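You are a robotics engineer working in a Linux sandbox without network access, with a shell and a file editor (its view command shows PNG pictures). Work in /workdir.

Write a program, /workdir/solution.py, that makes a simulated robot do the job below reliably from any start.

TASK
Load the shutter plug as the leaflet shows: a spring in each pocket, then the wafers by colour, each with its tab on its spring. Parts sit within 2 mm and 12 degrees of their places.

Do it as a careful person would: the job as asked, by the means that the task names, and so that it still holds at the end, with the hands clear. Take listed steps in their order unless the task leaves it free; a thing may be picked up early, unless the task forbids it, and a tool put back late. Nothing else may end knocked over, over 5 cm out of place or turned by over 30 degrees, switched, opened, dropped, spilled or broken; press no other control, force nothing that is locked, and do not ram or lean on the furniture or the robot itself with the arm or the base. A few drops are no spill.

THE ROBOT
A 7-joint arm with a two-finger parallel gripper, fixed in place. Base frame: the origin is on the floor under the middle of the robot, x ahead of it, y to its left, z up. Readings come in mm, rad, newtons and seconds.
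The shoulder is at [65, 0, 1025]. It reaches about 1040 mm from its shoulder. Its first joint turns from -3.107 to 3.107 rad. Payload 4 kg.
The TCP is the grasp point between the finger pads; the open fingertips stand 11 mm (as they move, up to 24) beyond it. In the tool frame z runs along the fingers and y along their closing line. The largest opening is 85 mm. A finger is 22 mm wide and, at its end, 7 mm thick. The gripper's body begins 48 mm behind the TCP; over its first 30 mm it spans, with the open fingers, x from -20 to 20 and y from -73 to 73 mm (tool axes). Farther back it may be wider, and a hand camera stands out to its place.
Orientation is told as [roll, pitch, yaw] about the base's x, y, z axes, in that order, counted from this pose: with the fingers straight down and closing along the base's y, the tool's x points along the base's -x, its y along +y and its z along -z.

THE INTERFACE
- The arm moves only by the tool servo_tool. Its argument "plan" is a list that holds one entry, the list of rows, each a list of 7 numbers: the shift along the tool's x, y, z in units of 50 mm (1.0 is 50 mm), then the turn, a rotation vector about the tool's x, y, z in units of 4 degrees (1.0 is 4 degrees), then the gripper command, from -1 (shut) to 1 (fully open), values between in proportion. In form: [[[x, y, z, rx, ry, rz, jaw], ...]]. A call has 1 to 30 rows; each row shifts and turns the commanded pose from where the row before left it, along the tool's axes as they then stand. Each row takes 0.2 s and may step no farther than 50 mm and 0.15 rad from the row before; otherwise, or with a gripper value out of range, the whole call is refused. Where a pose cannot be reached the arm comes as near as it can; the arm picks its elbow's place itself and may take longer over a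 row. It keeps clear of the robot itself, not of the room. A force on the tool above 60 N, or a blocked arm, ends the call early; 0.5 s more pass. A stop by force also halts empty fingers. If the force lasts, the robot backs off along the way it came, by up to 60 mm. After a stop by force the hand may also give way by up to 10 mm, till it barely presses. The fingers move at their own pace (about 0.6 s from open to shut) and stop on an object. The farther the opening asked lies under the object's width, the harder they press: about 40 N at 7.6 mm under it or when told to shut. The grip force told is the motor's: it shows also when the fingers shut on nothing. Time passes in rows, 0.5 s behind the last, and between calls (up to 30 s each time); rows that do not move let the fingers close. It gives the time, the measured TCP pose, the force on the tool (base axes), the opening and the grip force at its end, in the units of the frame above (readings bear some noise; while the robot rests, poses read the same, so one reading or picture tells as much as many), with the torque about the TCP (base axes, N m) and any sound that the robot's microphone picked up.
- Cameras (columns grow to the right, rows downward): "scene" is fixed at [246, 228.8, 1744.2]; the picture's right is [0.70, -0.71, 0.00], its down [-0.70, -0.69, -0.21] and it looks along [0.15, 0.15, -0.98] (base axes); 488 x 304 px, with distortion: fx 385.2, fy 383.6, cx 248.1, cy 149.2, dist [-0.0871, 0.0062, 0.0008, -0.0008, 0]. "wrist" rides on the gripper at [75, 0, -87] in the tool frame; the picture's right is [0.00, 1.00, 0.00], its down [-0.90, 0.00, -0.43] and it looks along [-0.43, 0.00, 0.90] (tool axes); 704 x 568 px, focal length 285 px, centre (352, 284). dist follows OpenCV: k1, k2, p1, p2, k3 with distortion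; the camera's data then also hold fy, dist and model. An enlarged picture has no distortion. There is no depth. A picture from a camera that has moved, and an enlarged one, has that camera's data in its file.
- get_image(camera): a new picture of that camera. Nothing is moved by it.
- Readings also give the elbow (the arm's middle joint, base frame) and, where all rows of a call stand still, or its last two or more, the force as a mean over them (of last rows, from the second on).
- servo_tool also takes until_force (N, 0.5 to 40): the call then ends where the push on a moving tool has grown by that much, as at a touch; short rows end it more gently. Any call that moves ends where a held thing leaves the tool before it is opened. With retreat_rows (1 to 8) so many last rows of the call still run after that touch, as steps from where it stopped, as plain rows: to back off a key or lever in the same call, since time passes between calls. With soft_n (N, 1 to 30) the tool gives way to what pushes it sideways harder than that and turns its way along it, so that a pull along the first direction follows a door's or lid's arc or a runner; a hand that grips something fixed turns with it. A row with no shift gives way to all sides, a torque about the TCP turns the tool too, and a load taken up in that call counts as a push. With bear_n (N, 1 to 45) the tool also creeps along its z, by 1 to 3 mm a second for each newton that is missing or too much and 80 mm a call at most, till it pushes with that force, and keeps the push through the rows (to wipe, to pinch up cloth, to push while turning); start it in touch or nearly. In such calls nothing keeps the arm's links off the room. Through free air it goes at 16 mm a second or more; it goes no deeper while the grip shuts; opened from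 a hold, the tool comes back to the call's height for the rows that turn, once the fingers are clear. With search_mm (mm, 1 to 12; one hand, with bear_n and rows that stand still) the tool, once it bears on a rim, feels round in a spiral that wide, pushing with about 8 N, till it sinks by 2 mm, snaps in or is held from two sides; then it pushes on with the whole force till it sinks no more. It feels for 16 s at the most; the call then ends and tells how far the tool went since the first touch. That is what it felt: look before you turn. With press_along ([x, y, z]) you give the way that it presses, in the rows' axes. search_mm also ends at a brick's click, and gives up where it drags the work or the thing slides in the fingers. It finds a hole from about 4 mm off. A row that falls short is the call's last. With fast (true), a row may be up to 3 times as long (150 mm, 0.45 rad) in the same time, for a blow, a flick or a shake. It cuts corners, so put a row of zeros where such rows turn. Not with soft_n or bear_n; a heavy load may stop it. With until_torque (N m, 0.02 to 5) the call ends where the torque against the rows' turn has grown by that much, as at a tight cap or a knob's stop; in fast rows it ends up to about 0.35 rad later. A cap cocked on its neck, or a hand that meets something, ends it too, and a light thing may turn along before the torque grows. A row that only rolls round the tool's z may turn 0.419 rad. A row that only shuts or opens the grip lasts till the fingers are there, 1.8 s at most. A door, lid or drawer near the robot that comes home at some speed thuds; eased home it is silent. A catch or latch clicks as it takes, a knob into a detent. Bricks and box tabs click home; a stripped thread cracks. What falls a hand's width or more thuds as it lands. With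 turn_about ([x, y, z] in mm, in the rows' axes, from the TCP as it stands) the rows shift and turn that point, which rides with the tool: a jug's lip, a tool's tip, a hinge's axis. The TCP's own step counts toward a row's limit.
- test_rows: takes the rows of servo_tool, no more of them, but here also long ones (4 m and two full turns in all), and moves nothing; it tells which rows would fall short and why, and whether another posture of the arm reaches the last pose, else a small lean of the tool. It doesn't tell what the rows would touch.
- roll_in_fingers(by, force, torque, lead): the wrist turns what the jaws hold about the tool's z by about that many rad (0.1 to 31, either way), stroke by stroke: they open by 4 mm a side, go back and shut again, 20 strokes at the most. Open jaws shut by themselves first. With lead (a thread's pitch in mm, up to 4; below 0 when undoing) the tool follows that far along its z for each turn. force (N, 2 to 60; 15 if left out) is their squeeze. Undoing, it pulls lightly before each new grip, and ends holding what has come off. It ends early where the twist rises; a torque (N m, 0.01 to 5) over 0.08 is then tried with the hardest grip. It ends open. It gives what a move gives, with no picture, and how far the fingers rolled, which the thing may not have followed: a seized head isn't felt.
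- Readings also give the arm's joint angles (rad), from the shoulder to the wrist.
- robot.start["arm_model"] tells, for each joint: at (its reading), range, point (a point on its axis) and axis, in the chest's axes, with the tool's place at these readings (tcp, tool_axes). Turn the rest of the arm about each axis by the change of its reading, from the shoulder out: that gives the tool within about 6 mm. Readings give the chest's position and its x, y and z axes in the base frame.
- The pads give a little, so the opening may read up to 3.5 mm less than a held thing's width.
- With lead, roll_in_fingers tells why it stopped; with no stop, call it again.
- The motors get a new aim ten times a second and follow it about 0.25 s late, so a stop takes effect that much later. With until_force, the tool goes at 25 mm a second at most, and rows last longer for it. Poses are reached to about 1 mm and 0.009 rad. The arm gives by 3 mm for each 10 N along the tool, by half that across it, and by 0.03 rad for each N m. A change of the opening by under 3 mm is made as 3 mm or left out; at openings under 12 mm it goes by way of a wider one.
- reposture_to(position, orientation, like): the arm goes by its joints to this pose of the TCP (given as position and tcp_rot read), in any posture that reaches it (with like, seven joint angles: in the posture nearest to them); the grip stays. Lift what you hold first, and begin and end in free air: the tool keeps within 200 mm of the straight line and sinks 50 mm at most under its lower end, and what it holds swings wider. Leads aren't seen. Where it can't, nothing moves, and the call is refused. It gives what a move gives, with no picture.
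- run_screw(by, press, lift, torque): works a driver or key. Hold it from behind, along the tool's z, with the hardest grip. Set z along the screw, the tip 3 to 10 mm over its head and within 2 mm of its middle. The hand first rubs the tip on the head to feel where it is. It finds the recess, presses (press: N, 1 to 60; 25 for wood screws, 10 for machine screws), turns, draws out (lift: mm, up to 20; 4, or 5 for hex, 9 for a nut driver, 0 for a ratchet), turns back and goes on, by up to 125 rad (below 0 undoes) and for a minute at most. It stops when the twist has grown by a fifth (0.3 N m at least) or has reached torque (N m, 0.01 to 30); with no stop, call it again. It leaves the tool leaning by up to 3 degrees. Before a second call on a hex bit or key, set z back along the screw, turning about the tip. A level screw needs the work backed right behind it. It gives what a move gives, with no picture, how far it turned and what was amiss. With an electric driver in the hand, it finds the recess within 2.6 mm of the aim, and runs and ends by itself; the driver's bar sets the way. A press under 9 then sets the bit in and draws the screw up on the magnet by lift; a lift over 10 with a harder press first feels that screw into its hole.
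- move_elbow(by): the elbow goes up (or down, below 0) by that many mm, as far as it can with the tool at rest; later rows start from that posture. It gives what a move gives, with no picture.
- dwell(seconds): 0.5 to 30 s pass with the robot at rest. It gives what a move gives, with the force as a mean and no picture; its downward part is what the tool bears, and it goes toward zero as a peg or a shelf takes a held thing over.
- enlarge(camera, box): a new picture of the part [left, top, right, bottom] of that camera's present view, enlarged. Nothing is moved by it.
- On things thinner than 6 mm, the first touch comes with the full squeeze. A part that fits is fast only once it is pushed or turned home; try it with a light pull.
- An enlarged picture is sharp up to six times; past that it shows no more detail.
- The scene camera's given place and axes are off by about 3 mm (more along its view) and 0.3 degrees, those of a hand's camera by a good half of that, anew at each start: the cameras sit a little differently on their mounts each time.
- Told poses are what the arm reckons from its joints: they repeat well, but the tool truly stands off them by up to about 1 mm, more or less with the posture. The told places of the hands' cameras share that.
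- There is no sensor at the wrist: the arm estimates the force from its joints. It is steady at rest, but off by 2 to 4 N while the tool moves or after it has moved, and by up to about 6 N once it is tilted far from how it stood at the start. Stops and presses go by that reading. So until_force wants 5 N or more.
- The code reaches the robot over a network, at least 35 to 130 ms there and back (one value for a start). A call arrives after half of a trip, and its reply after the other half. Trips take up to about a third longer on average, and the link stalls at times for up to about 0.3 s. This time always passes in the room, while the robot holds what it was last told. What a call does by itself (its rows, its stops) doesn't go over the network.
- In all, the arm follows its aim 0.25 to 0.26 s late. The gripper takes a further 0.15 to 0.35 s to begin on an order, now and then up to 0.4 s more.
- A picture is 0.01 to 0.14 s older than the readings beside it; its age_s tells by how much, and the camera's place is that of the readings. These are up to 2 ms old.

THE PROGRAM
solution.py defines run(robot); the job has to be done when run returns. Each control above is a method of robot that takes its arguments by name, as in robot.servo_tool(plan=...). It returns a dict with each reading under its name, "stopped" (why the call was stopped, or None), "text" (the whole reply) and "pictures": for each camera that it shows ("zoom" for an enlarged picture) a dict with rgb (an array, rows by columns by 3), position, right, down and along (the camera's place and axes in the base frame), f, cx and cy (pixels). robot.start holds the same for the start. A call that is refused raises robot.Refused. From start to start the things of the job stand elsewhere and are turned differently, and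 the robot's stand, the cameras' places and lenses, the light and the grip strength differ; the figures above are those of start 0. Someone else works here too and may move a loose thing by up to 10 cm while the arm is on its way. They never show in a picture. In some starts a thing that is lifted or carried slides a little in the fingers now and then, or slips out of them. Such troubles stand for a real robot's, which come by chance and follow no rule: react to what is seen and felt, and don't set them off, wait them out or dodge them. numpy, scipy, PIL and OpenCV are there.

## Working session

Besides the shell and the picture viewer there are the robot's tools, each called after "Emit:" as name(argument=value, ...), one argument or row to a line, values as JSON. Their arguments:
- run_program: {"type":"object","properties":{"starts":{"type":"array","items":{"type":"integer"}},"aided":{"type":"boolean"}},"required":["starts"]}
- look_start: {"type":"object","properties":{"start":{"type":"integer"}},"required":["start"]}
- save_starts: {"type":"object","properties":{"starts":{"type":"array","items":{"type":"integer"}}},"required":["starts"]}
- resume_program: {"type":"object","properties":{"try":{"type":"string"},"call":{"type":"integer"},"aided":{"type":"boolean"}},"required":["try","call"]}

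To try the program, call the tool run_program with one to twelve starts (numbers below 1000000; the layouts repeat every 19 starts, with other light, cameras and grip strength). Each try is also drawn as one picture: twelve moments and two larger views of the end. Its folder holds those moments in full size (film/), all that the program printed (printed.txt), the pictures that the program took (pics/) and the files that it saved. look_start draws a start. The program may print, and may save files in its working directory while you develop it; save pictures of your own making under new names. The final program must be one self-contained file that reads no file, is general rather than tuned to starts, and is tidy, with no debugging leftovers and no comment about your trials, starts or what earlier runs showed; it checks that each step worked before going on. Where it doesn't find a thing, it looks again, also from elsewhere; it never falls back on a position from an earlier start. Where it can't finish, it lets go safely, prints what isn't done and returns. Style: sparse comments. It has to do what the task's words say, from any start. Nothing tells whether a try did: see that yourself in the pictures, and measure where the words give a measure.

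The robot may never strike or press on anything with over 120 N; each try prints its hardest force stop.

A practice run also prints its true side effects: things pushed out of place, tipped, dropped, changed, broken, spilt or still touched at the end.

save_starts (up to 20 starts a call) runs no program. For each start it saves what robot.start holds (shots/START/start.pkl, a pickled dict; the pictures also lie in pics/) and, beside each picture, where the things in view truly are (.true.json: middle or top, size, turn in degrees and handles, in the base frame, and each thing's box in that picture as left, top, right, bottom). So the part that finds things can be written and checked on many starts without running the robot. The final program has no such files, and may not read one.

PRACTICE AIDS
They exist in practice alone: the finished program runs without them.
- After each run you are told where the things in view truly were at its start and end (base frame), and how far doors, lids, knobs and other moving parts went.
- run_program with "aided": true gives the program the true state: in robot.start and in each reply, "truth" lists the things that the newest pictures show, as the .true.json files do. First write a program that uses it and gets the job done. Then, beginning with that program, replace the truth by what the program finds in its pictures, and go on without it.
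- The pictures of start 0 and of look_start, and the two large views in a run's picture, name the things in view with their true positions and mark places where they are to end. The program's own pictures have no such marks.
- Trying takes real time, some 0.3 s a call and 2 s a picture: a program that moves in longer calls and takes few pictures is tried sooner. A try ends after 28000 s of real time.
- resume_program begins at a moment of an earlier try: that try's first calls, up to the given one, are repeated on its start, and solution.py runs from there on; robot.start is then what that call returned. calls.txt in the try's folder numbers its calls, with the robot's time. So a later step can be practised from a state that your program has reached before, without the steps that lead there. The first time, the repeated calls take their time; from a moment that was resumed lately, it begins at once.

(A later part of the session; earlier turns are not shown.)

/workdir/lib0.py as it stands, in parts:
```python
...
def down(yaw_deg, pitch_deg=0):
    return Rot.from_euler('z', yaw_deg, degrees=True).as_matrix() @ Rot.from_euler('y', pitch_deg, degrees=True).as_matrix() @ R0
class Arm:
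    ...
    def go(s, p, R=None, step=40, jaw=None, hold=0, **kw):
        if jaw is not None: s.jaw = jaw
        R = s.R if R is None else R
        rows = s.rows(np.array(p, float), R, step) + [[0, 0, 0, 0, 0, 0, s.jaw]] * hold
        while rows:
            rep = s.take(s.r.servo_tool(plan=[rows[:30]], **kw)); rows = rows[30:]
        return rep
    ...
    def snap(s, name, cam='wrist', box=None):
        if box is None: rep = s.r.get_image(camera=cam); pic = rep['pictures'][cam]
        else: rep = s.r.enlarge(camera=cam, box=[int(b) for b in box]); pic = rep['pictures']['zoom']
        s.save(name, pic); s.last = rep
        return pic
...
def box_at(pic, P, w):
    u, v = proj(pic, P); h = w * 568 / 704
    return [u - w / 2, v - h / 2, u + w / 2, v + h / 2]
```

Emit:
run_program(
  starts=[1],
  aided=true,
)

```text
start 1: the program ran to its end; ended at 18 s after 27 calls; force stops 0; side effects: none; picture: runs/003_start1/film.png
truly, at the start (base frame, mm): brass wafer middle [490.0, 280.0, 763.0], turned -65.0 degrees; steel wafer middle [514.0, 229.0, 763.0], turned -65.0 degrees; steel wafer middle [502.0, 254.0, 763.0], turned -65.0 degrees; brass wafer middle [478.0, 305.0, 763.0], turned -65.0 degrees; spring holder middle [318.0, 523.0, 750.0], turned -45.0 degrees; shutter plug middle [460.0, 424.0, 776.0], turned -45.0 degrees; wafer holder middle [507.0, 241.0, 749.0], turned -65.0 degrees
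truly, at the end (base frame, mm): wafer spring middle [228.0, 544.0, 746.0], turned -117.0 degrees; wafer spring middle [227.0, 479.0, 746.0], turned 126.0 degrees; wafer spring middle [279.0, 439.0, 746.0], turned -84.0 degrees; wafer spring middle [337.0, 544.0, 746.0], turned -86.0 degrees; wafer spring middle [336.0, 443.0, 746.0], turned 169.0 degrees; wafer spring middle [379.0, 397.0, 746.0], turned -85.0 degrees; spring holder middle [318.0, 523.0, 750.0], turned -45.0 degrees; shutter plug middle [460.0, 424.0, 776.0], turned -45.0 degrees; leaflet middle [656.0, 551.0, 873.0], turned -28.0 degrees; wafer holder middle [507.0, 241.0, 749.0], turned -65.0 degrees
241.0, 749.0], 'size': [172.0, 36.0, 19.0], 'yaw': -65.0, 'tilt': 0, 'foot_top_z': [740.0, 759.0]}, {'name': 'shutter plug', 'centre': [460.0, 424.0, 776.0], 'size': [59.0, 26.0, 26.0], 'yaw': -45.0, 'tilt': 0, 'foot_top_z': [763.0, 789.0]}, {'name': 'leaflet', 'centre': [656.0, 551.0, 873.0], 'size': [420.0, 193.0, 265.0], 'yaw': -28.0, 'tilt': 0, 'foot_top_z': [740.0, 1005.0]}, {'name': 'spring holder', 'centre': [318.0, 523.0, 750.0], 'size': [132.0, 36.0, 20.0], 'yaw': -45.0, 'tilt': 0, 'foot_top_z': [740.0, 759.0]}]
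[{'name': 'wafer spring', 'centre': [228.0, 544.0, 746.0], 'size': [4.0, 4.0, 11.0], 'yaw': -117.0, 'tilt': 0, 'foot_top_z': [740.0, 751.0]}, {'name': 'wafer spring', 'centre': [227.0, 479.0, 746.0], 'size': [4.0, 4.0, 11.0], 'yaw': 126.0, 'tilt': 0, 'foot_top_z': [740.0, 751.0]}, {'name': 'brass wafer', 'centre': [490.0, 280.0, 763.0], 'size': [2.0, 14.0, 22.0], 'yaw': -65.0, 'tilt': 0, 'foot_top_z': [752.0, 774.0]}, {'name': 'wafer spring', 'centre': [279.0, 439.0, 746.0], 'size': [4.0, 4.0, 11.0], 'yaw': -84.0, 'tilt': 0, 'foot_top_z': [740.0, 751.0]}, {'name': 'steel wafer', 'centre': [514.0, 229.0, 763.0], 'size': [2.0, 14.0, 22.0], 'yaw': -65.0, 'tilt': 0, 'foot_top_z': [752.0, 774.0]}, {'name': 'wafer spring', 'centre': [337.0, 544.0, 746.0], 'size': [4.0, 4.0, 11.0], 'yaw': -86.0, 'tilt': 0, 'foot_top_z': [740.0, 751.0]}, {'name': 'steel wafer', 'centre': [502.0, 254.0, 763.0], 'size': [2.0, 14.0, 22.0], 'yaw': -65.0, 'tilt': 0, 'foot_top_z': [752.0, 774.0]}, {'name': 'wafer spring', 'centre': [336.0, 443.0, 746.0], 'size': [4.0, 4.0, 11.0], 'yaw': 169.0, 'tilt': 0, 'foot_top_z': [740.0, 751.0]}, {'name': 'copper wafer', 'centre': [526.0, 204.0, 763.0], 'size': [2.0, 14.0, 22.0], 'yaw': -65.0, 'tilt': 0, 'foot_top_z': [752.0, 774.0]}, {'name': 'wafer spring', 'centre': [379.0, 397.0, 746.0], 'size': [4.0, 4.0, 11.0], 'yaw': -85.0, 'tilt': 0, 'foot_top_z': [740.0, 751.0]}, {'name': 'spring holder', 'centre': [318.0, 523.0, 750.0], 'size': [132.0, 36.0, 20.0], 'yaw': -45.0, 'tilt': 0, 'foot_top_z': [740.0, 759.0]}, {'name': 'shutter plug', 'centre': [460.0, 424.0, 776.0], 'size': [59.0, 26.0, 26.0], 'yaw': -45.0, 'tilt': 0, 'foot_top_z': [763.0, 789.0]}, {'name': 'leaflet', 'centre': [656.0, 551.0, 873.0], 'size': [420.0, 193.0, 265.0], 'yaw': -28.0, 'tilt': 0, 'foot_top_z':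 [740.0, 1005.0]}, {'name': 'wafer holder', 'centre': [507.0, 241.0, 749.0], 'size': [172.0, 36.0, 19.0], 'yaw': -65.0, 'tilt': 0, 'foot_top_z': [740.0, 759.0]}]
```

```bash
cd /workdir; ls runs/003_start1 runs/003_start1/*/; cut -c1-400 runs/003_start1/printed.txt | head -120; cat runs/003_start1/calls.txt | cut -c1-200
```

```text
runs/003_start1:
calls.txt
film
film.png
pics
printed.txt
s_leaf.pkl
s_leaf.png
s_plug.pkl
s_plug.png
s_spr.pkl
s_spr.png
solution.py
w_leaf.pkl
w_leaf.png
w_leaf0.pkl
w_leaf0.png
w_leaf1.pkl
w_leaf1.png
w_leaf2.pkl
w_leaf2.png
w_leaf3.pkl
w_leaf3.png
w_over.pkl
w_over.png
w_plug.pkl
w_plug.png
w_plugtop.pkl
w_plugtop.png
w_plugtopz.pkl
w_plugtopz.png
w_plugz.pkl
w_plugz.png
w_spr.pkl
w_spr.png
w_sprz.pkl
w_sprz.png
w_waf.pkl
w_waf.png
w_waf2.pkl
w_waf2.png
w_waf2z.pkl
w_waf2z.png
w_wafz.pkl
w_wafz.png

runs/003_start1/film/:
00_0s.png
01_0s.png
02_6s.png
03_6s.png
04_6s.png
05_12s.png
06_12s.png
07_18s.png
08_18s.png
09_18s.png
10_18s.png
11_18s.png

runs/003_start1/pics/:
000_scene.json
000_scene.png
000_wrist.json
000_wrist.png
001_zoom.json
001_zoom.png
002_zoom.json
002_zoom.png
003_zoom.json
003_zoom.png
005_wrist.json
005_wrist.png
007_wrist.json
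007_wrist.png
008_zoom.json
008_zoom.png
009_zoom.json
009_zoom.png
010_zoom.json
010_zoom.png
011_zoom.json
011_zoom.png
015_wrist.json
015_wrist.png
016_zoom.json
016_zoom.png
018_wrist.json
018_wrist.png
019_zoom.json
019_zoom.png
022_wrist.json
022_wrist.png
023_zoom.json
023_zoom.png
025_wrist.json
025_wrist.png
026_zoom.json
026_zoom.png
029_wrist.json
029_wrist.png
030_zoom.json
030_zoom.png
[{'name': 'brass wafer', 'centre': [490.0, 280.0, 763.0], 'size': [2.0, 14.0, 22.0], 'yaw': -65.0, 'tilt': 0, 'foot_top_z': [752.0, 774.0]}, {'name': 'steel wafer', 'centre': [514.0, 229.0, 763.0], 'size': [2.0, 14.0, 22.0], 'yaw': -65.0, 'tilt': 0, 'foot_top_z': [752.0, 774.0]}, {'name': 'steel wafer', 'centre': [502.0, 254.0, 763.0], 'size': [2.0, 14.0, 22.0], 'yaw': -65.0, 'tilt': 0, 'foot_top_
t: 2.2
position: [419.8, 390.4, 949.8]
tcp_rot: [-0.002, 0.004, 0.787]
contact_force: [-0.4, 0.0, -1.2]
wrist_torque: [-0.21, -0.16, 0.0]
finger_gap: 85.1
grasp_force: 0.3
joint angles: [0.71, 0.616, -0.199, 1.326, 0.124, 1.216, 3.011]
elbow: [247.0, 153.8, 1369.1]
joints allow a turn about the tool's z of: [6.283, -0.698]
chest position: [-0.0, 0.1, 1024.6]
chest axes: [[1.0, 0.0, 0.0], [0.0, 1.0, 0.0], [0.0, 0.0, 1.0]] dict_keys(['stopped', 'text', 't', 'position', 'tcp_rot', 'contact_force', 'wrist_torque', 'finger_gap', 'grasp_force', 'joint angles', 'elbow', "joints allow a turn about the tool's z of", 'chest position', 'chest axes', 'truth', 'pictures']) dict_keys([])
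taken [{'name': 'wafer spring', 'centre': [228.0, 544.0, 746.0], 'size': [4.0, 4.0, 11.0], 'yaw': -117.0, 'tilt': 0, 'foot_top_z': [740.0, 751.0]}, {'name': 'copper wafer', 'centre': [538.0, 178.0, 763.0], 'size': [2.0, 14.0, 22.0], 'yaw': -65.0, 'tilt': 0, 'foot_top_z': [752.0, 774.0]}, {'name': 'wafer spring', 'centre': [227.0, 479.0, 746.0], 'size': [4.0, 4.0, 11.0], 'yaw': 126.0, 'tilt': 0, 'f
t: 4.0
position: [430.1, 399.2, 999.9]
tcp_rot: [0.0, -0.611, 0.787]
contact_force: [0.1, -1.9, 2.6]
wrist_torque: [-0.02, 0.05, 0.18]
finger_gap: 85.1
grasp_force: 0.1
joint angles: [0.611, 0.276, -0.284, 1.906, 0.328, 0.375, 2.8]
elbow: [155.8, 60.2, 1430.1]
joints allow a turn about the tool's z of: [6.283, -1.047]
chest position: [-0.0, 0.1, 1024.6]
chest axes: [[1.0, 0.0, 0.0], [0.0, 1.0, 0.0], [0.0, 0.0, 1.0]]
[{'name': 'wafer spring', 'centre': [227.0, 479.0, 746.0], 'size': [4.0, 4.0, 11.0], 'yaw': 126.0, 'tilt': 0, 'foot_top_z': [740.0, 751.0]}, {'name': 'wafer spring', 'centre': [279.0, 439.0, 746.0], 'size': [4.0, 4.0, 11.0], 'yaw': -84.0, 'tilt': 0, 'foot_top_z': [740.0, 751.0]}, {'name': 'wafer spring', 'centre': [337.0, 544.0, 746.0], 'size': [4.0, 4.0, 11.0], 'yaw': -86.0, 'tilt': 0, 'foot_top_
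3.09 times; it has an f, cx and cy of its own {'position': array([ 351.1,  320.4, 1029.1]), 'right': array([-0.7061,  0.7081, -0.0018]), 'down': array([0.3474, 0.3485, 0.8705]), 'along': array([ 0.6171,  0.6141, -0.4921]), 'f': 878.6, 'cx': 663.8, 'cy': 568.0, 'age_s': 0.097, 'rgb': (568, 704, 3)}
3.09 times; it has an f, cx and cy of its own {'position': array([ 351.1,  320.5, 1029.1]), 'right': array([-0.706 ,  0.7082, -0.0017]), 'down': array([0.3475, 0.3484, 0.8705]), 'along': array([ 0.6171,  0.614 , -0.4921]), 'f': 878.6, 'cx': 40.2, 'cy': 568.0, 'age_s': 0.087, 'rgb': (568, 704, 3)}
3.34 times; it has an f, cx and cy of its own {'position': array([ 351.1,  320.5, 1029.2]), 'right': array([-0.706 ,  0.7083, -0.0017]), 'down': array([0.3476, 0.3484, 0.8705]), 'along': array([ 0.6171,  0.614 , -0.4922]), 'f': 950.9, 'cx': 689.5, 'cy': 180.4, 'age_s': 0.087, 'rgb': (568, 704, 3)}
3.34 times; it has an f, cx and cy of its own {'position': array([ 351.1,  320.5, 1029.2]), 'right': array([-0.7059,  0.7083, -0.0017]), 'down': array([0.3477, 0.3484, 0.8705]), 'along': array([ 0.6171,  0.6139, -0.4922]), 'f': 950.9, 'cx': 14.5, 'cy': 180.4, 'age_s': 0.087, 'rgb': (568, 704, 3)}
[{'name': 'brass wafer', 'centre': [490.0, 280.0, 763.0], 'size': [2.0, 14.0, 22.0], 'yaw': -65.0, 'tilt': 0, 'foot_top_z': [752.0, 774.0]}, {'name': 'wafer spring', 'centre': [279.0, 439.0, 746.0], 'size': [4.0, 4.0, 11.0], 'yaw': -84.0, 'tilt': 0, 'foot_top_z': [740.0, 751.0]}, {'name': 'wafer spring', 'centre': [337.0, 544.0, 746.0], 'size': [4.0, 4.0, 11.0], 'yaw': -86.0, 'tilt': 0, 'foot_top_
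[{'name': 'wafer spring', 'centre': [227.0, 479.0, 746.0], 'size': [4.0, 4.0, 11.0], 'yaw': 126.0, 'tilt': 0, 'foot_top_z': [740.0, 751.0]}, {'name': 'brass wafer', 'centre': [490.0, 280.0, 763.0], 'size': [2.0, 14.0, 22.0], 'yaw': -65.0, 'tilt': 0, 'foot_top_z': [752.0, 774.0]}, {'name': 'wafer spring', 'centre': [279.0, 439.0, 746.0], 'size': [4.0, 4.0, 11.0], 'yaw': -84.0, 'tilt': 0, 'foot_top_
[{'name': 'copper wafer', 'centre': [538.0, 178.0, 763.0], 'size': [2.0, 14.0, 22.0], 'yaw': -65.0, 'tilt': 0, 'foot_top_z': [752.0, 774.0]}, {'name': 'brass wafer', 'centre': [490.0, 280.0, 763.0], 'size': [2.0, 14.0, 22.0], 'yaw': -65.0, 'tilt': 0, 'foot_top_z': [752.0, 774.0]}, {'name': 'steel wafer', 'centre': [514.0, 229.0, 763.0], 'size': [2.0, 14.0, 22.0], 'yaw': -65.0, 'tilt': 0, 'foot_top
[{'name': 'copper wafer', 'centre': [538.0, 178.0, 763.0], 'size': [2.0, 14.0, 22.0], 'yaw': -65.0, 'tilt': 0, 'foot_top_z': [752.0, 774.0]}, {'name': 'wafer spring', 'centre': [227.0, 479.0, 746.0], 'size': [4.0, 4.0, 11.0], 'yaw': 126.0, 'tilt': 0, 'foot_top_z': [740.0, 751.0]}, {'name': 'brass wafer', 'centre': [490.0, 280.0, 763.0], 'size': [2.0, 14.0, 22.0], 'yaw': -65.0, 'tilt': 0, 'foot_top
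[{'name': 'wafer spring', 'centre': [228.0, 544.0, 746.0], 'size': [4.0, 4.0, 11.0], 'yaw': -117.0, 'tilt': 0, 'foot_top_z': [740.0, 751.0]}, {'name': 'wafer spring', 'centre': [227.0, 479.0, 746.0], 'size': [4.0, 4.0, 11.0], 'yaw': 126.0, 'tilt': 0, 'foot_top_z': [740.0, 751.0]}, {'name': 'brass wafer', 'centre': [490.0, 280.0, 763.0], 'size': [2.0, 14.0, 22.0], 'yaw': -65.0, 'tilt': 0, 'foot_top
1 0.1 s enlarge
2 0.1 s enlarge
3 0.2 s enlarge
4 2.2 s servo_tool
5 2.2 s get_image
6 4.0 s servo_tool
7 4.1 s get_image
8 4.2 s enlarge
9 4.3 s enlarge
10 4.4 s enlarge
11 4.5 s enlarge
12 6.3 s servo_tool
13 7.8 s servo_tool
14 7.9 s get_image
15 8.0 s enlarge
16 9.8 s servo_tool
17 9.9 s get_image
18 10.0 s enlarge
19 12.2 s servo_tool
20 12.3 s get_image
21 12.4 s enlarge
22 15.2 s servo_tool
23 15.3 s get_image
24 15.4 s enlarge
25 17.8 s servo_tool
26 17.8 s get_image
27 17.9 s enlarge
```

View /workdir/runs/003_start1/film.png

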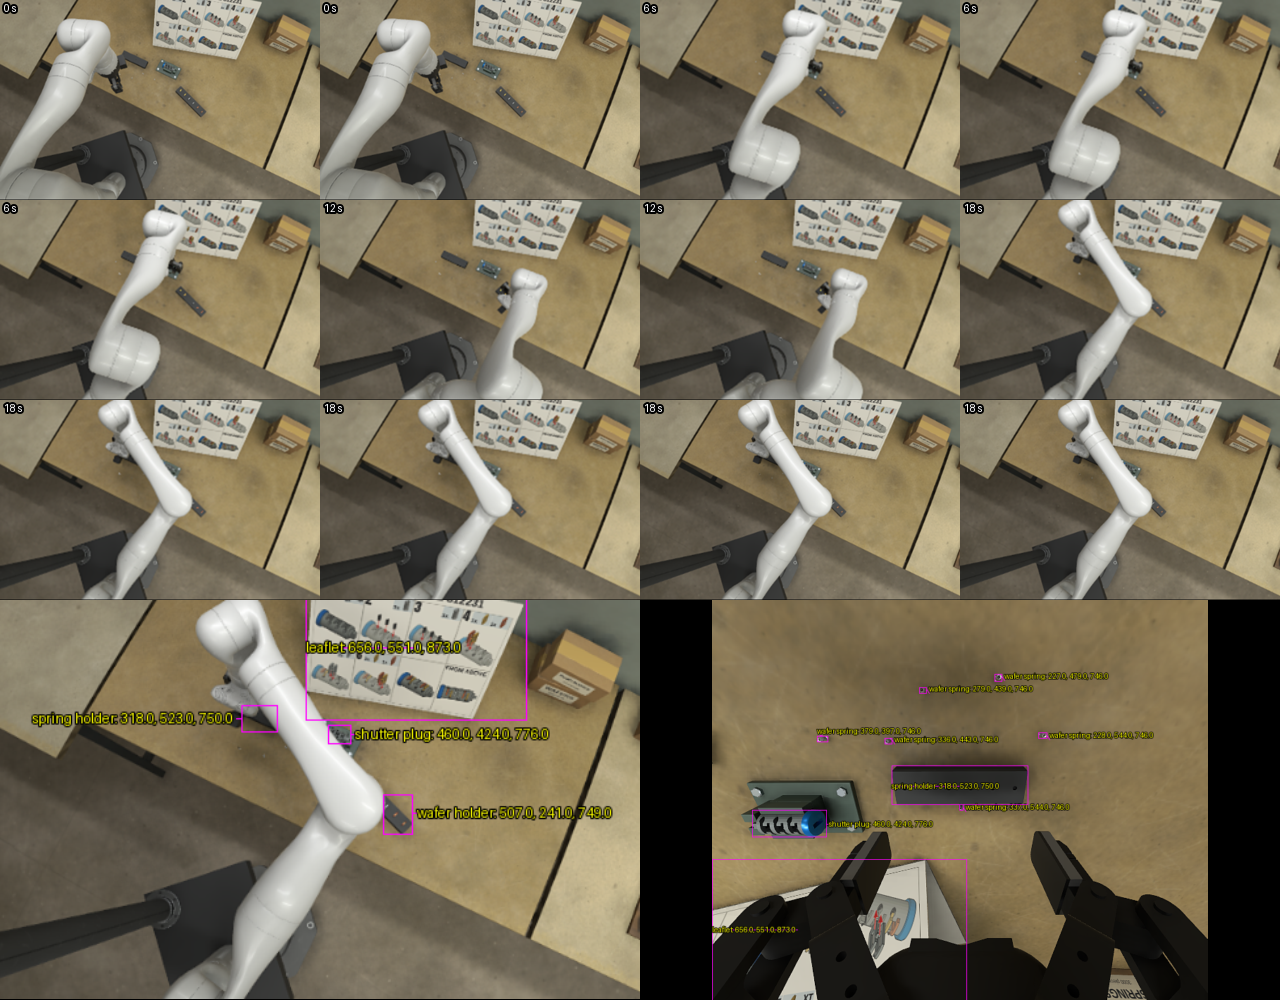

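View /workdir/runs/003_start1/w_leaf.png

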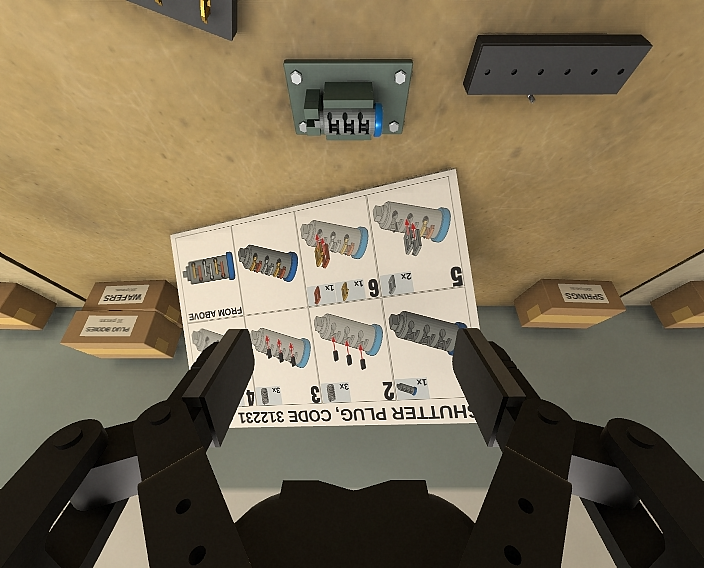

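View /workdir/runs/003_start1/s_leaf.png

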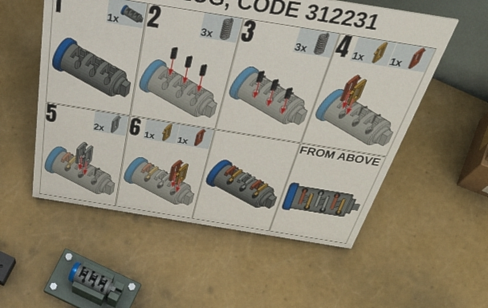

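View /workdir/runs/003_start1/w_plugz.png

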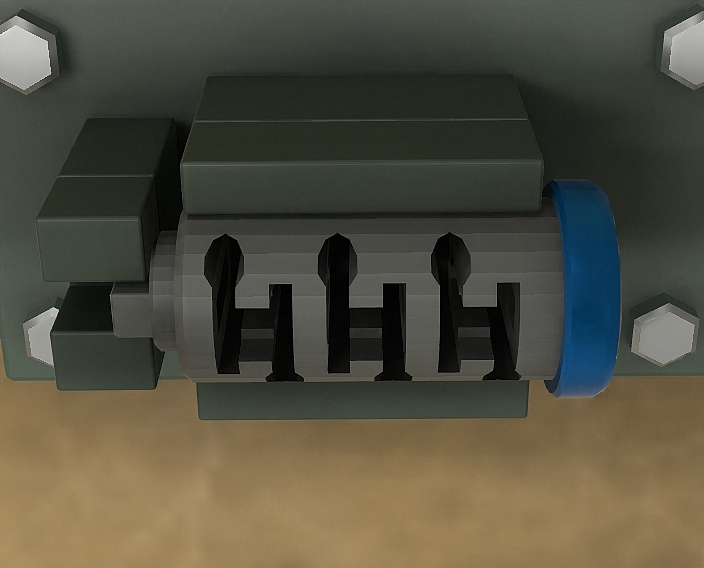

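View /workdir/runs/003_start1/w_plugtopz.png

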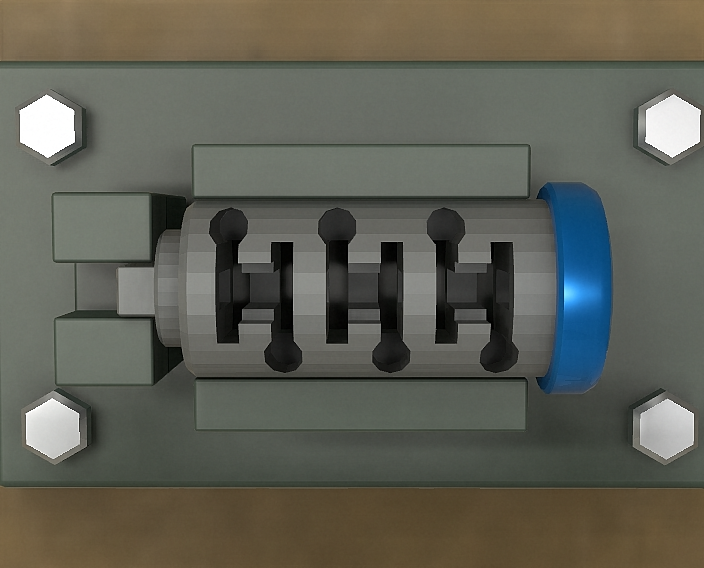

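View /workdir/runs/003_start1/w_waf2z.png

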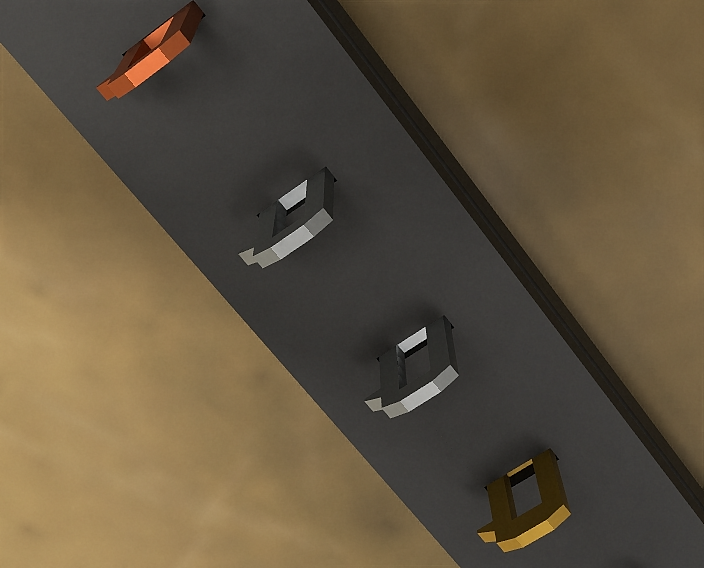

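View /workdir/runs/003_start1/w_sprz.png

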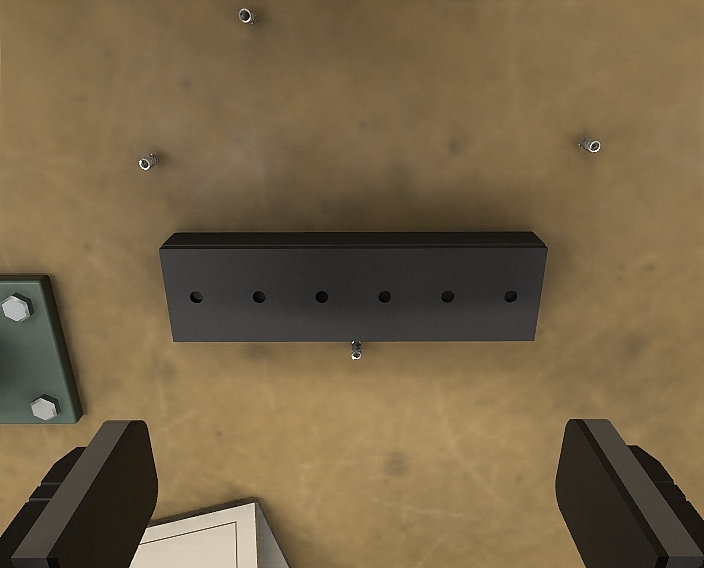

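```bash
cd /workdir; cat lib0.py > solution.py; cat >> solution.py <<'EOF'
def run(robot):
    a = Arm(robot)
    a.go([420, 390, 950], down(45))
    yaw = 62
    n = np.array([np.cos(np.radians(yaw)), np.sin(np.radians(yaw)), 0]); u = np.array([n[1], -n[0], 0])
    c = np.array([656., 551, 873])
    a.go(c - n * 170 + [0, 0, 130], down(yaw, -35))
    p = a.snap('leaf')
    k = 0
    for dz, dn in ((30, 20), (-70, -48)):
        for du in (-150, -50, 50, 150):
            a.snap(f'leaf{k}', box=box_at(p, c + u * du + n * dn + [0, 0, dz], 170)); k += 1
    a.go([420, 390, 950], down(45))
    w = np.array([502., 254, 765])
    a.go(w + [0, 0, 120], down(-65))
    a.go(w + [0, 0, 45], down(-65, -30))
    p = a.snap('waf')
    a.snap('wafz', box=box_at(p, w, 120))
    a.snap('wafz2', box=box_at(p, [526, 204, 765], 120))
    a.snap('wafz3', box=box_at(p, [478, 305, 765], 120))
    a.go(w + [0, 0, 120], down(-65))
    s = np.array([279., 439, 746])
    a.go(s + [0, 0, 120], down(0))
    a.go(s + [0, 0, 40], down(0), jaw=-0.5)
    p = a.snap('spr')
    a.snap('sprz', box=box_at(p, s, 120))
    a.go(s + [0, 0, 40], down(0), jaw=-1, hold=5)
    p = a.snap('shut')
    a.snap('shutz', box=box_at(p, a.p - [0, 0, 15], 120))
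    print(a.rep['text'])
EOF
```

```text
(no output)
```

Emit:
run_program(
  starts=[1],
)

```text
start 1: the program ran to its end; ended at 22 s after 26 calls; force stops 0; side effects: none; picture: runs/004_start1/film.png
truly, at the start (base frame, mm): brass wafer middle [490.0, 280.0, 763.0], turned -65.0 degrees; steel wafer middle [514.0, 229.0, 763.0], turned -65.0 degrees; steel wafer middle [502.0, 254.0, 763.0], turned -65.0 degrees; brass wafer middle [478.0, 305.0, 763.0], turned -65.0 degrees; spring holder middle [318.0, 523.0, 750.0], turned -45.0 degrees; shutter plug middle [460.0, 424.0, 776.0], turned -45.0 degrees; wafer holder middle [507.0, 241.0, 749.0], turned -65.0 degrees
truly, at the end (base frame, mm): wafer spring middle [228.0, 544.0, 746.0], turned -117.0 degrees; wafer spring middle [227.0, 479.0, 746.0], turned 126.0 degrees; wafer spring middle [279.0, 439.0, 746.0], turned -84.0 degrees; spring holder middle [318.0, 523.0, 750.0], turned -45.0 degrees; shutter plug middle [460.0, 424.0, 776.0], turned -45.0 degrees; wafer holder middle [507.0, 241.0, 749.0], turned -65.0 degrees; leaflet middle [656.0, 551.0, 873.0], turned -28.0 degrees
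t: 21.8
position: [279.2, 439.0, 786.3]
tcp_rot: [0.002, 0.001, 0.002]
contact_force: [-0.9, -0.9, 0.1]
mean force: [-0.74, -0.91, 0.07]
wrist_torque: [0.06, -0.24, -0.09]
finger_gap: 0.0
grasp_force: 35.7
joint angles: [0.686, 0.88, -0.7, 1.667, 0.707, 0.864, 1.457]
elbow: [312.9, 198.0, 1295.9]
joints allow a turn about the tool's z of: [5.934, -1.92]
chest position: [-0.0, 0.1, 1024.6]
chest axes: [[1.0, 0.0, 0.0], [0.0, 1.0, 0.0], [0.0, 0.0, 1.0]]
```

```bash
cd /workdir; cat > mont.py <<'EOF'
import sys, cv2, numpy as np
def mont(files, out, cols, scale=1.0, rot=False, label=True):
    ims=[cv2.imread(f) if isinstance(f,str) else f for f in files]
    if rot: ims=[np.ascontiguousarray(i[::-1,::-1]) for i in ims]
    ims=[cv2.resize(i,None,fx=scale,fy=scale,interpolation=cv2.INTER_AREA) for i in ims]
    h=max(i.shape[0] for i in ims); w=max(i.shape[1] for i in ims)
    W=np.zeros((h*((len(ims)+cols-1)//cols),w*cols,3),np.uint8)
    for k,i in enumerate(ims):
        if label and isinstance(files[k],str): cv2.putText(i,files[k].split('/')[-1][:-4],(3,14),0,0.5,(0,255,255),1)
        W[k//cols*h:k//cols*h+i.shape[0],k%cols*w:k%cols*w+i.shape[1]]=i
    cv2.imwrite(out,W)
if __name__=='__main__':
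    mont(sys.argv[4:],sys.argv[1],int(sys.argv[2]),float(sys.argv[3]))
EOF
python3 -c "
from mont import *
mont([f'runs/004_start1/leaf{k}.png' for k in range(8)],'pics/leaf.png',4,0.7,True)
mont([f'runs/004_start1/{k}.png' for k in ['wafz','wafz2','spr','sprz','shut','shutz']],'pics/m.png',3,0.9)
"
```

```text
(no output)
```

View /workdir/pics/leaf.png

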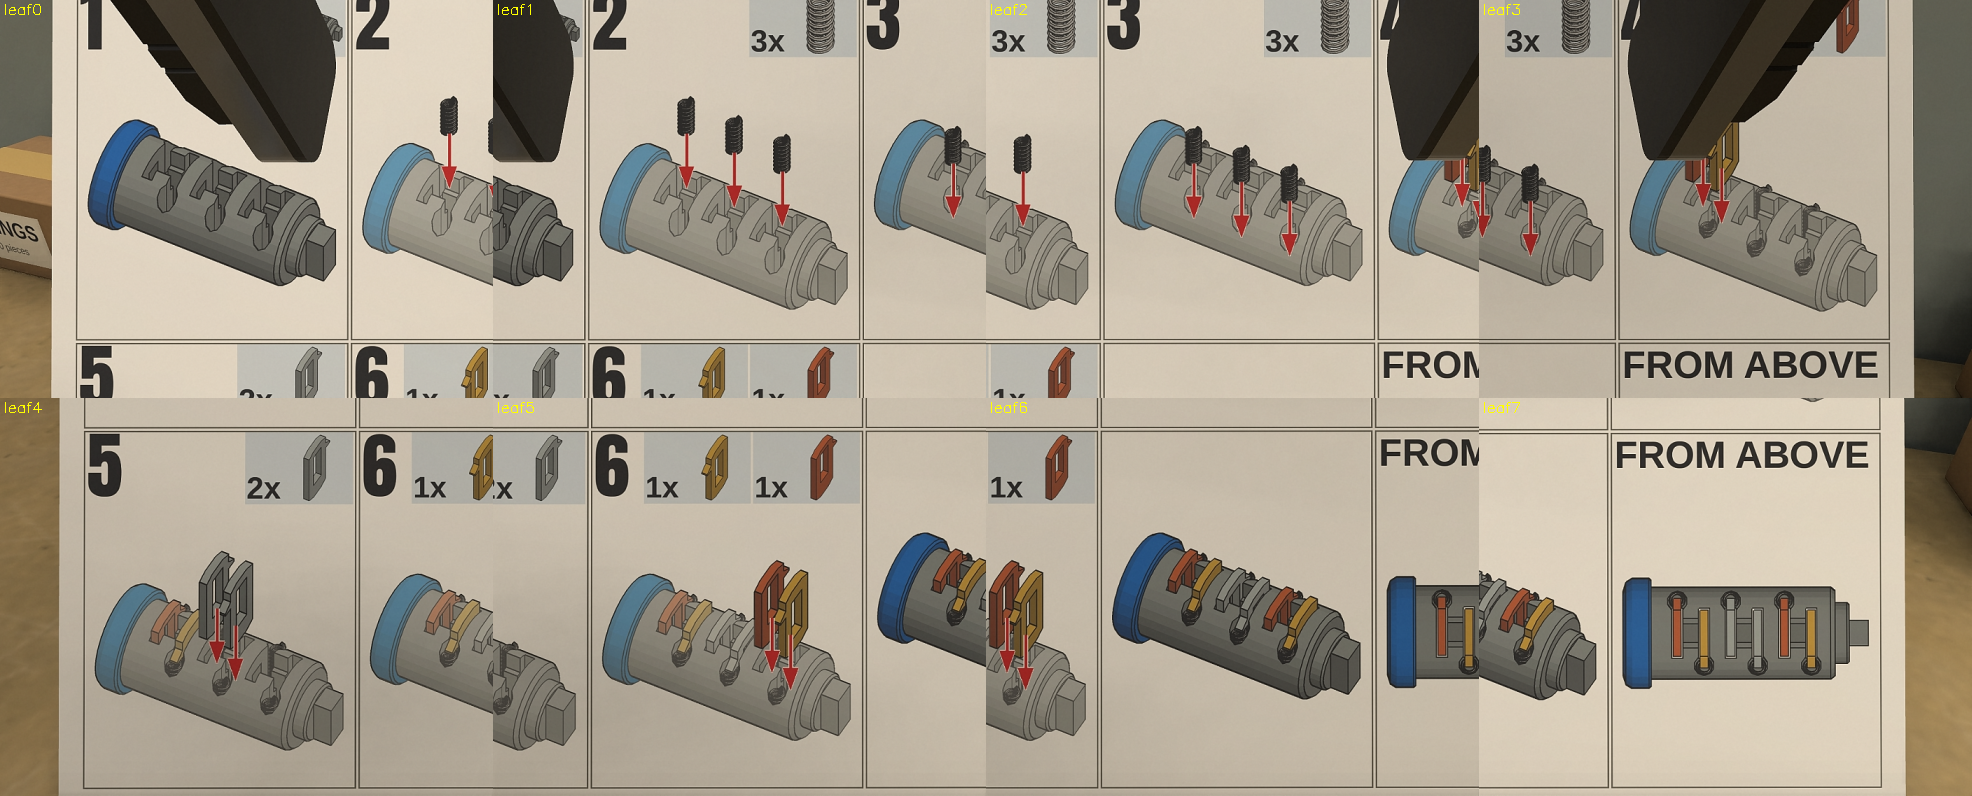

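View /workdir/pics/m.png

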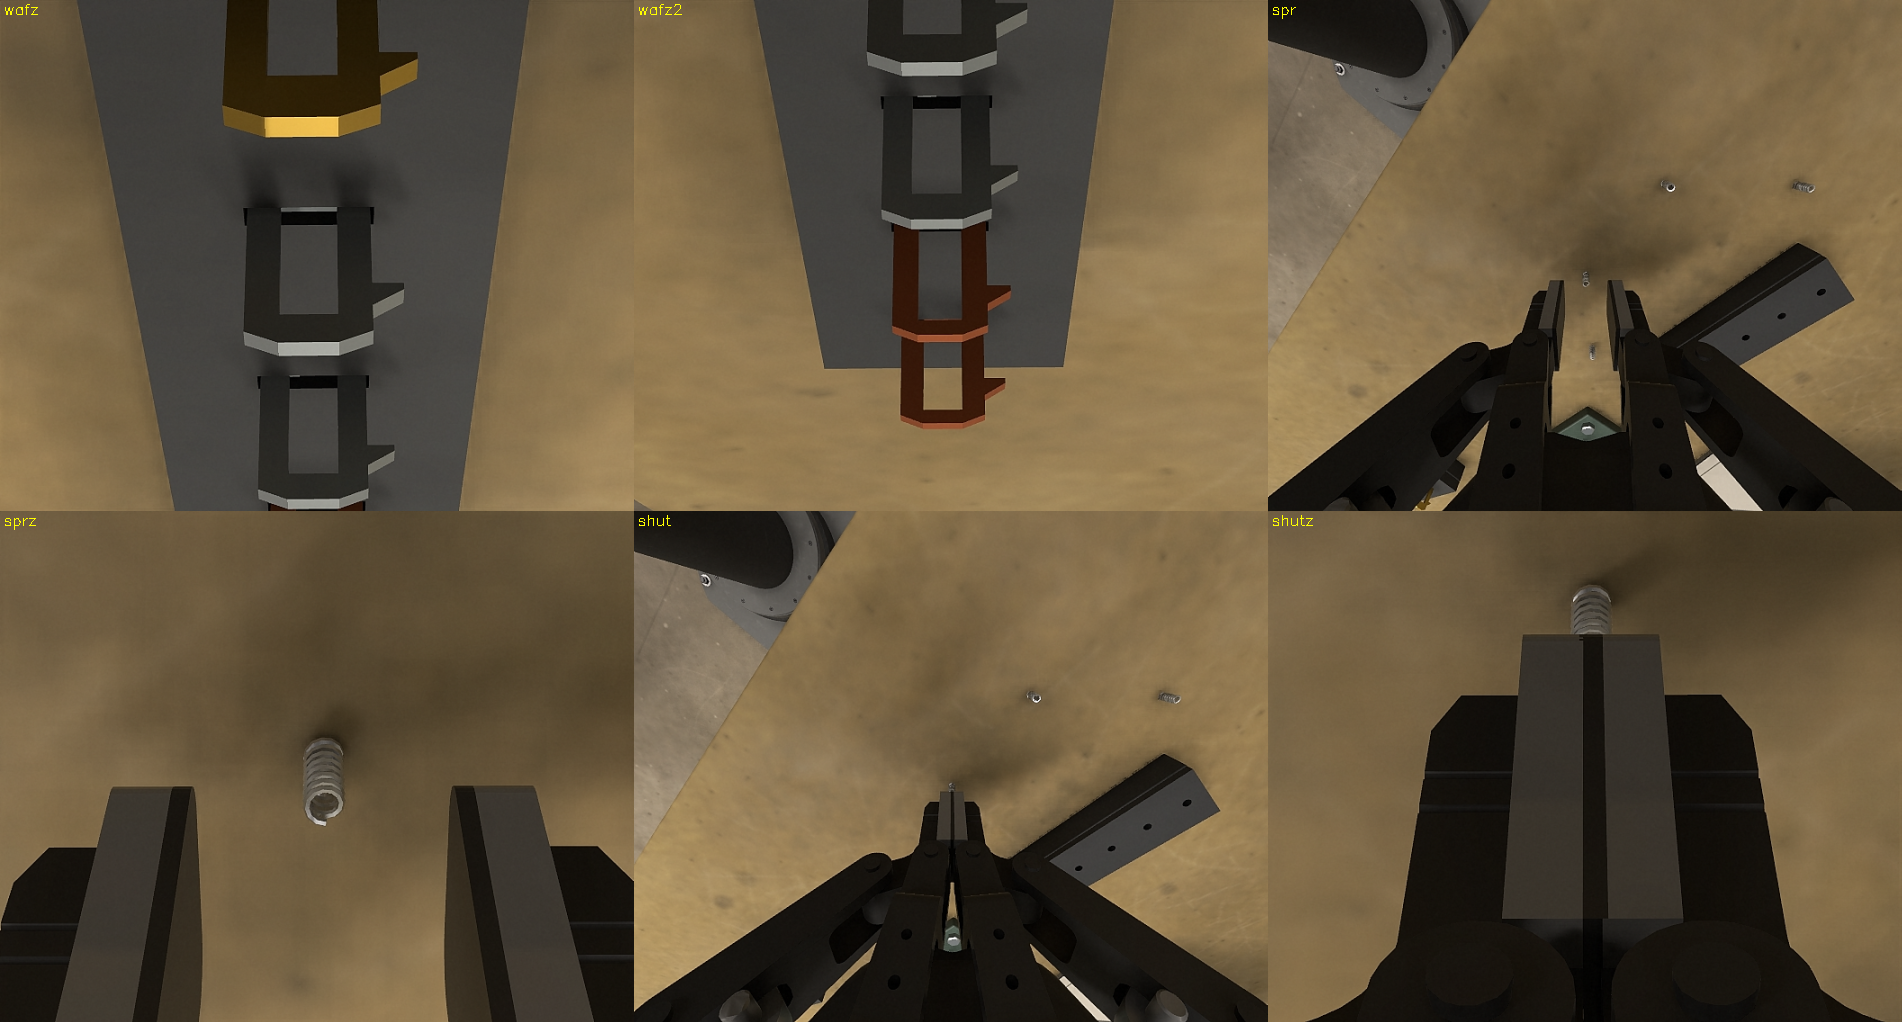

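```bash
cd /workdir; cat lib0.py > solution.py; cat >> solution.py <<'EOF'
import json
def run(robot):
    a = Arm(robot)
    T = {}
    def note():
        for t in a.last.get('truth', []): T[(t['name'], tuple(t['centre']))] = t
    a.go([a.p[0], a.p[1], max(a.p[2], 1050)])
    a.go([390, 370, 1050], down(0))
    a.snap('over'); note()
    a.go([330, 490, 930], down(-45))
    a.snap('o1'); note()
    a.go([370, 400, 930], down(20))
    a.snap('o2'); note()
    a.go([560, 300, 930], down(-45))
    a.snap('o3'); note()
    json.dump(list(T.values()), open('truth.json', 'w'))
    print(len(T))
EOF
```

```text
(no output)
```

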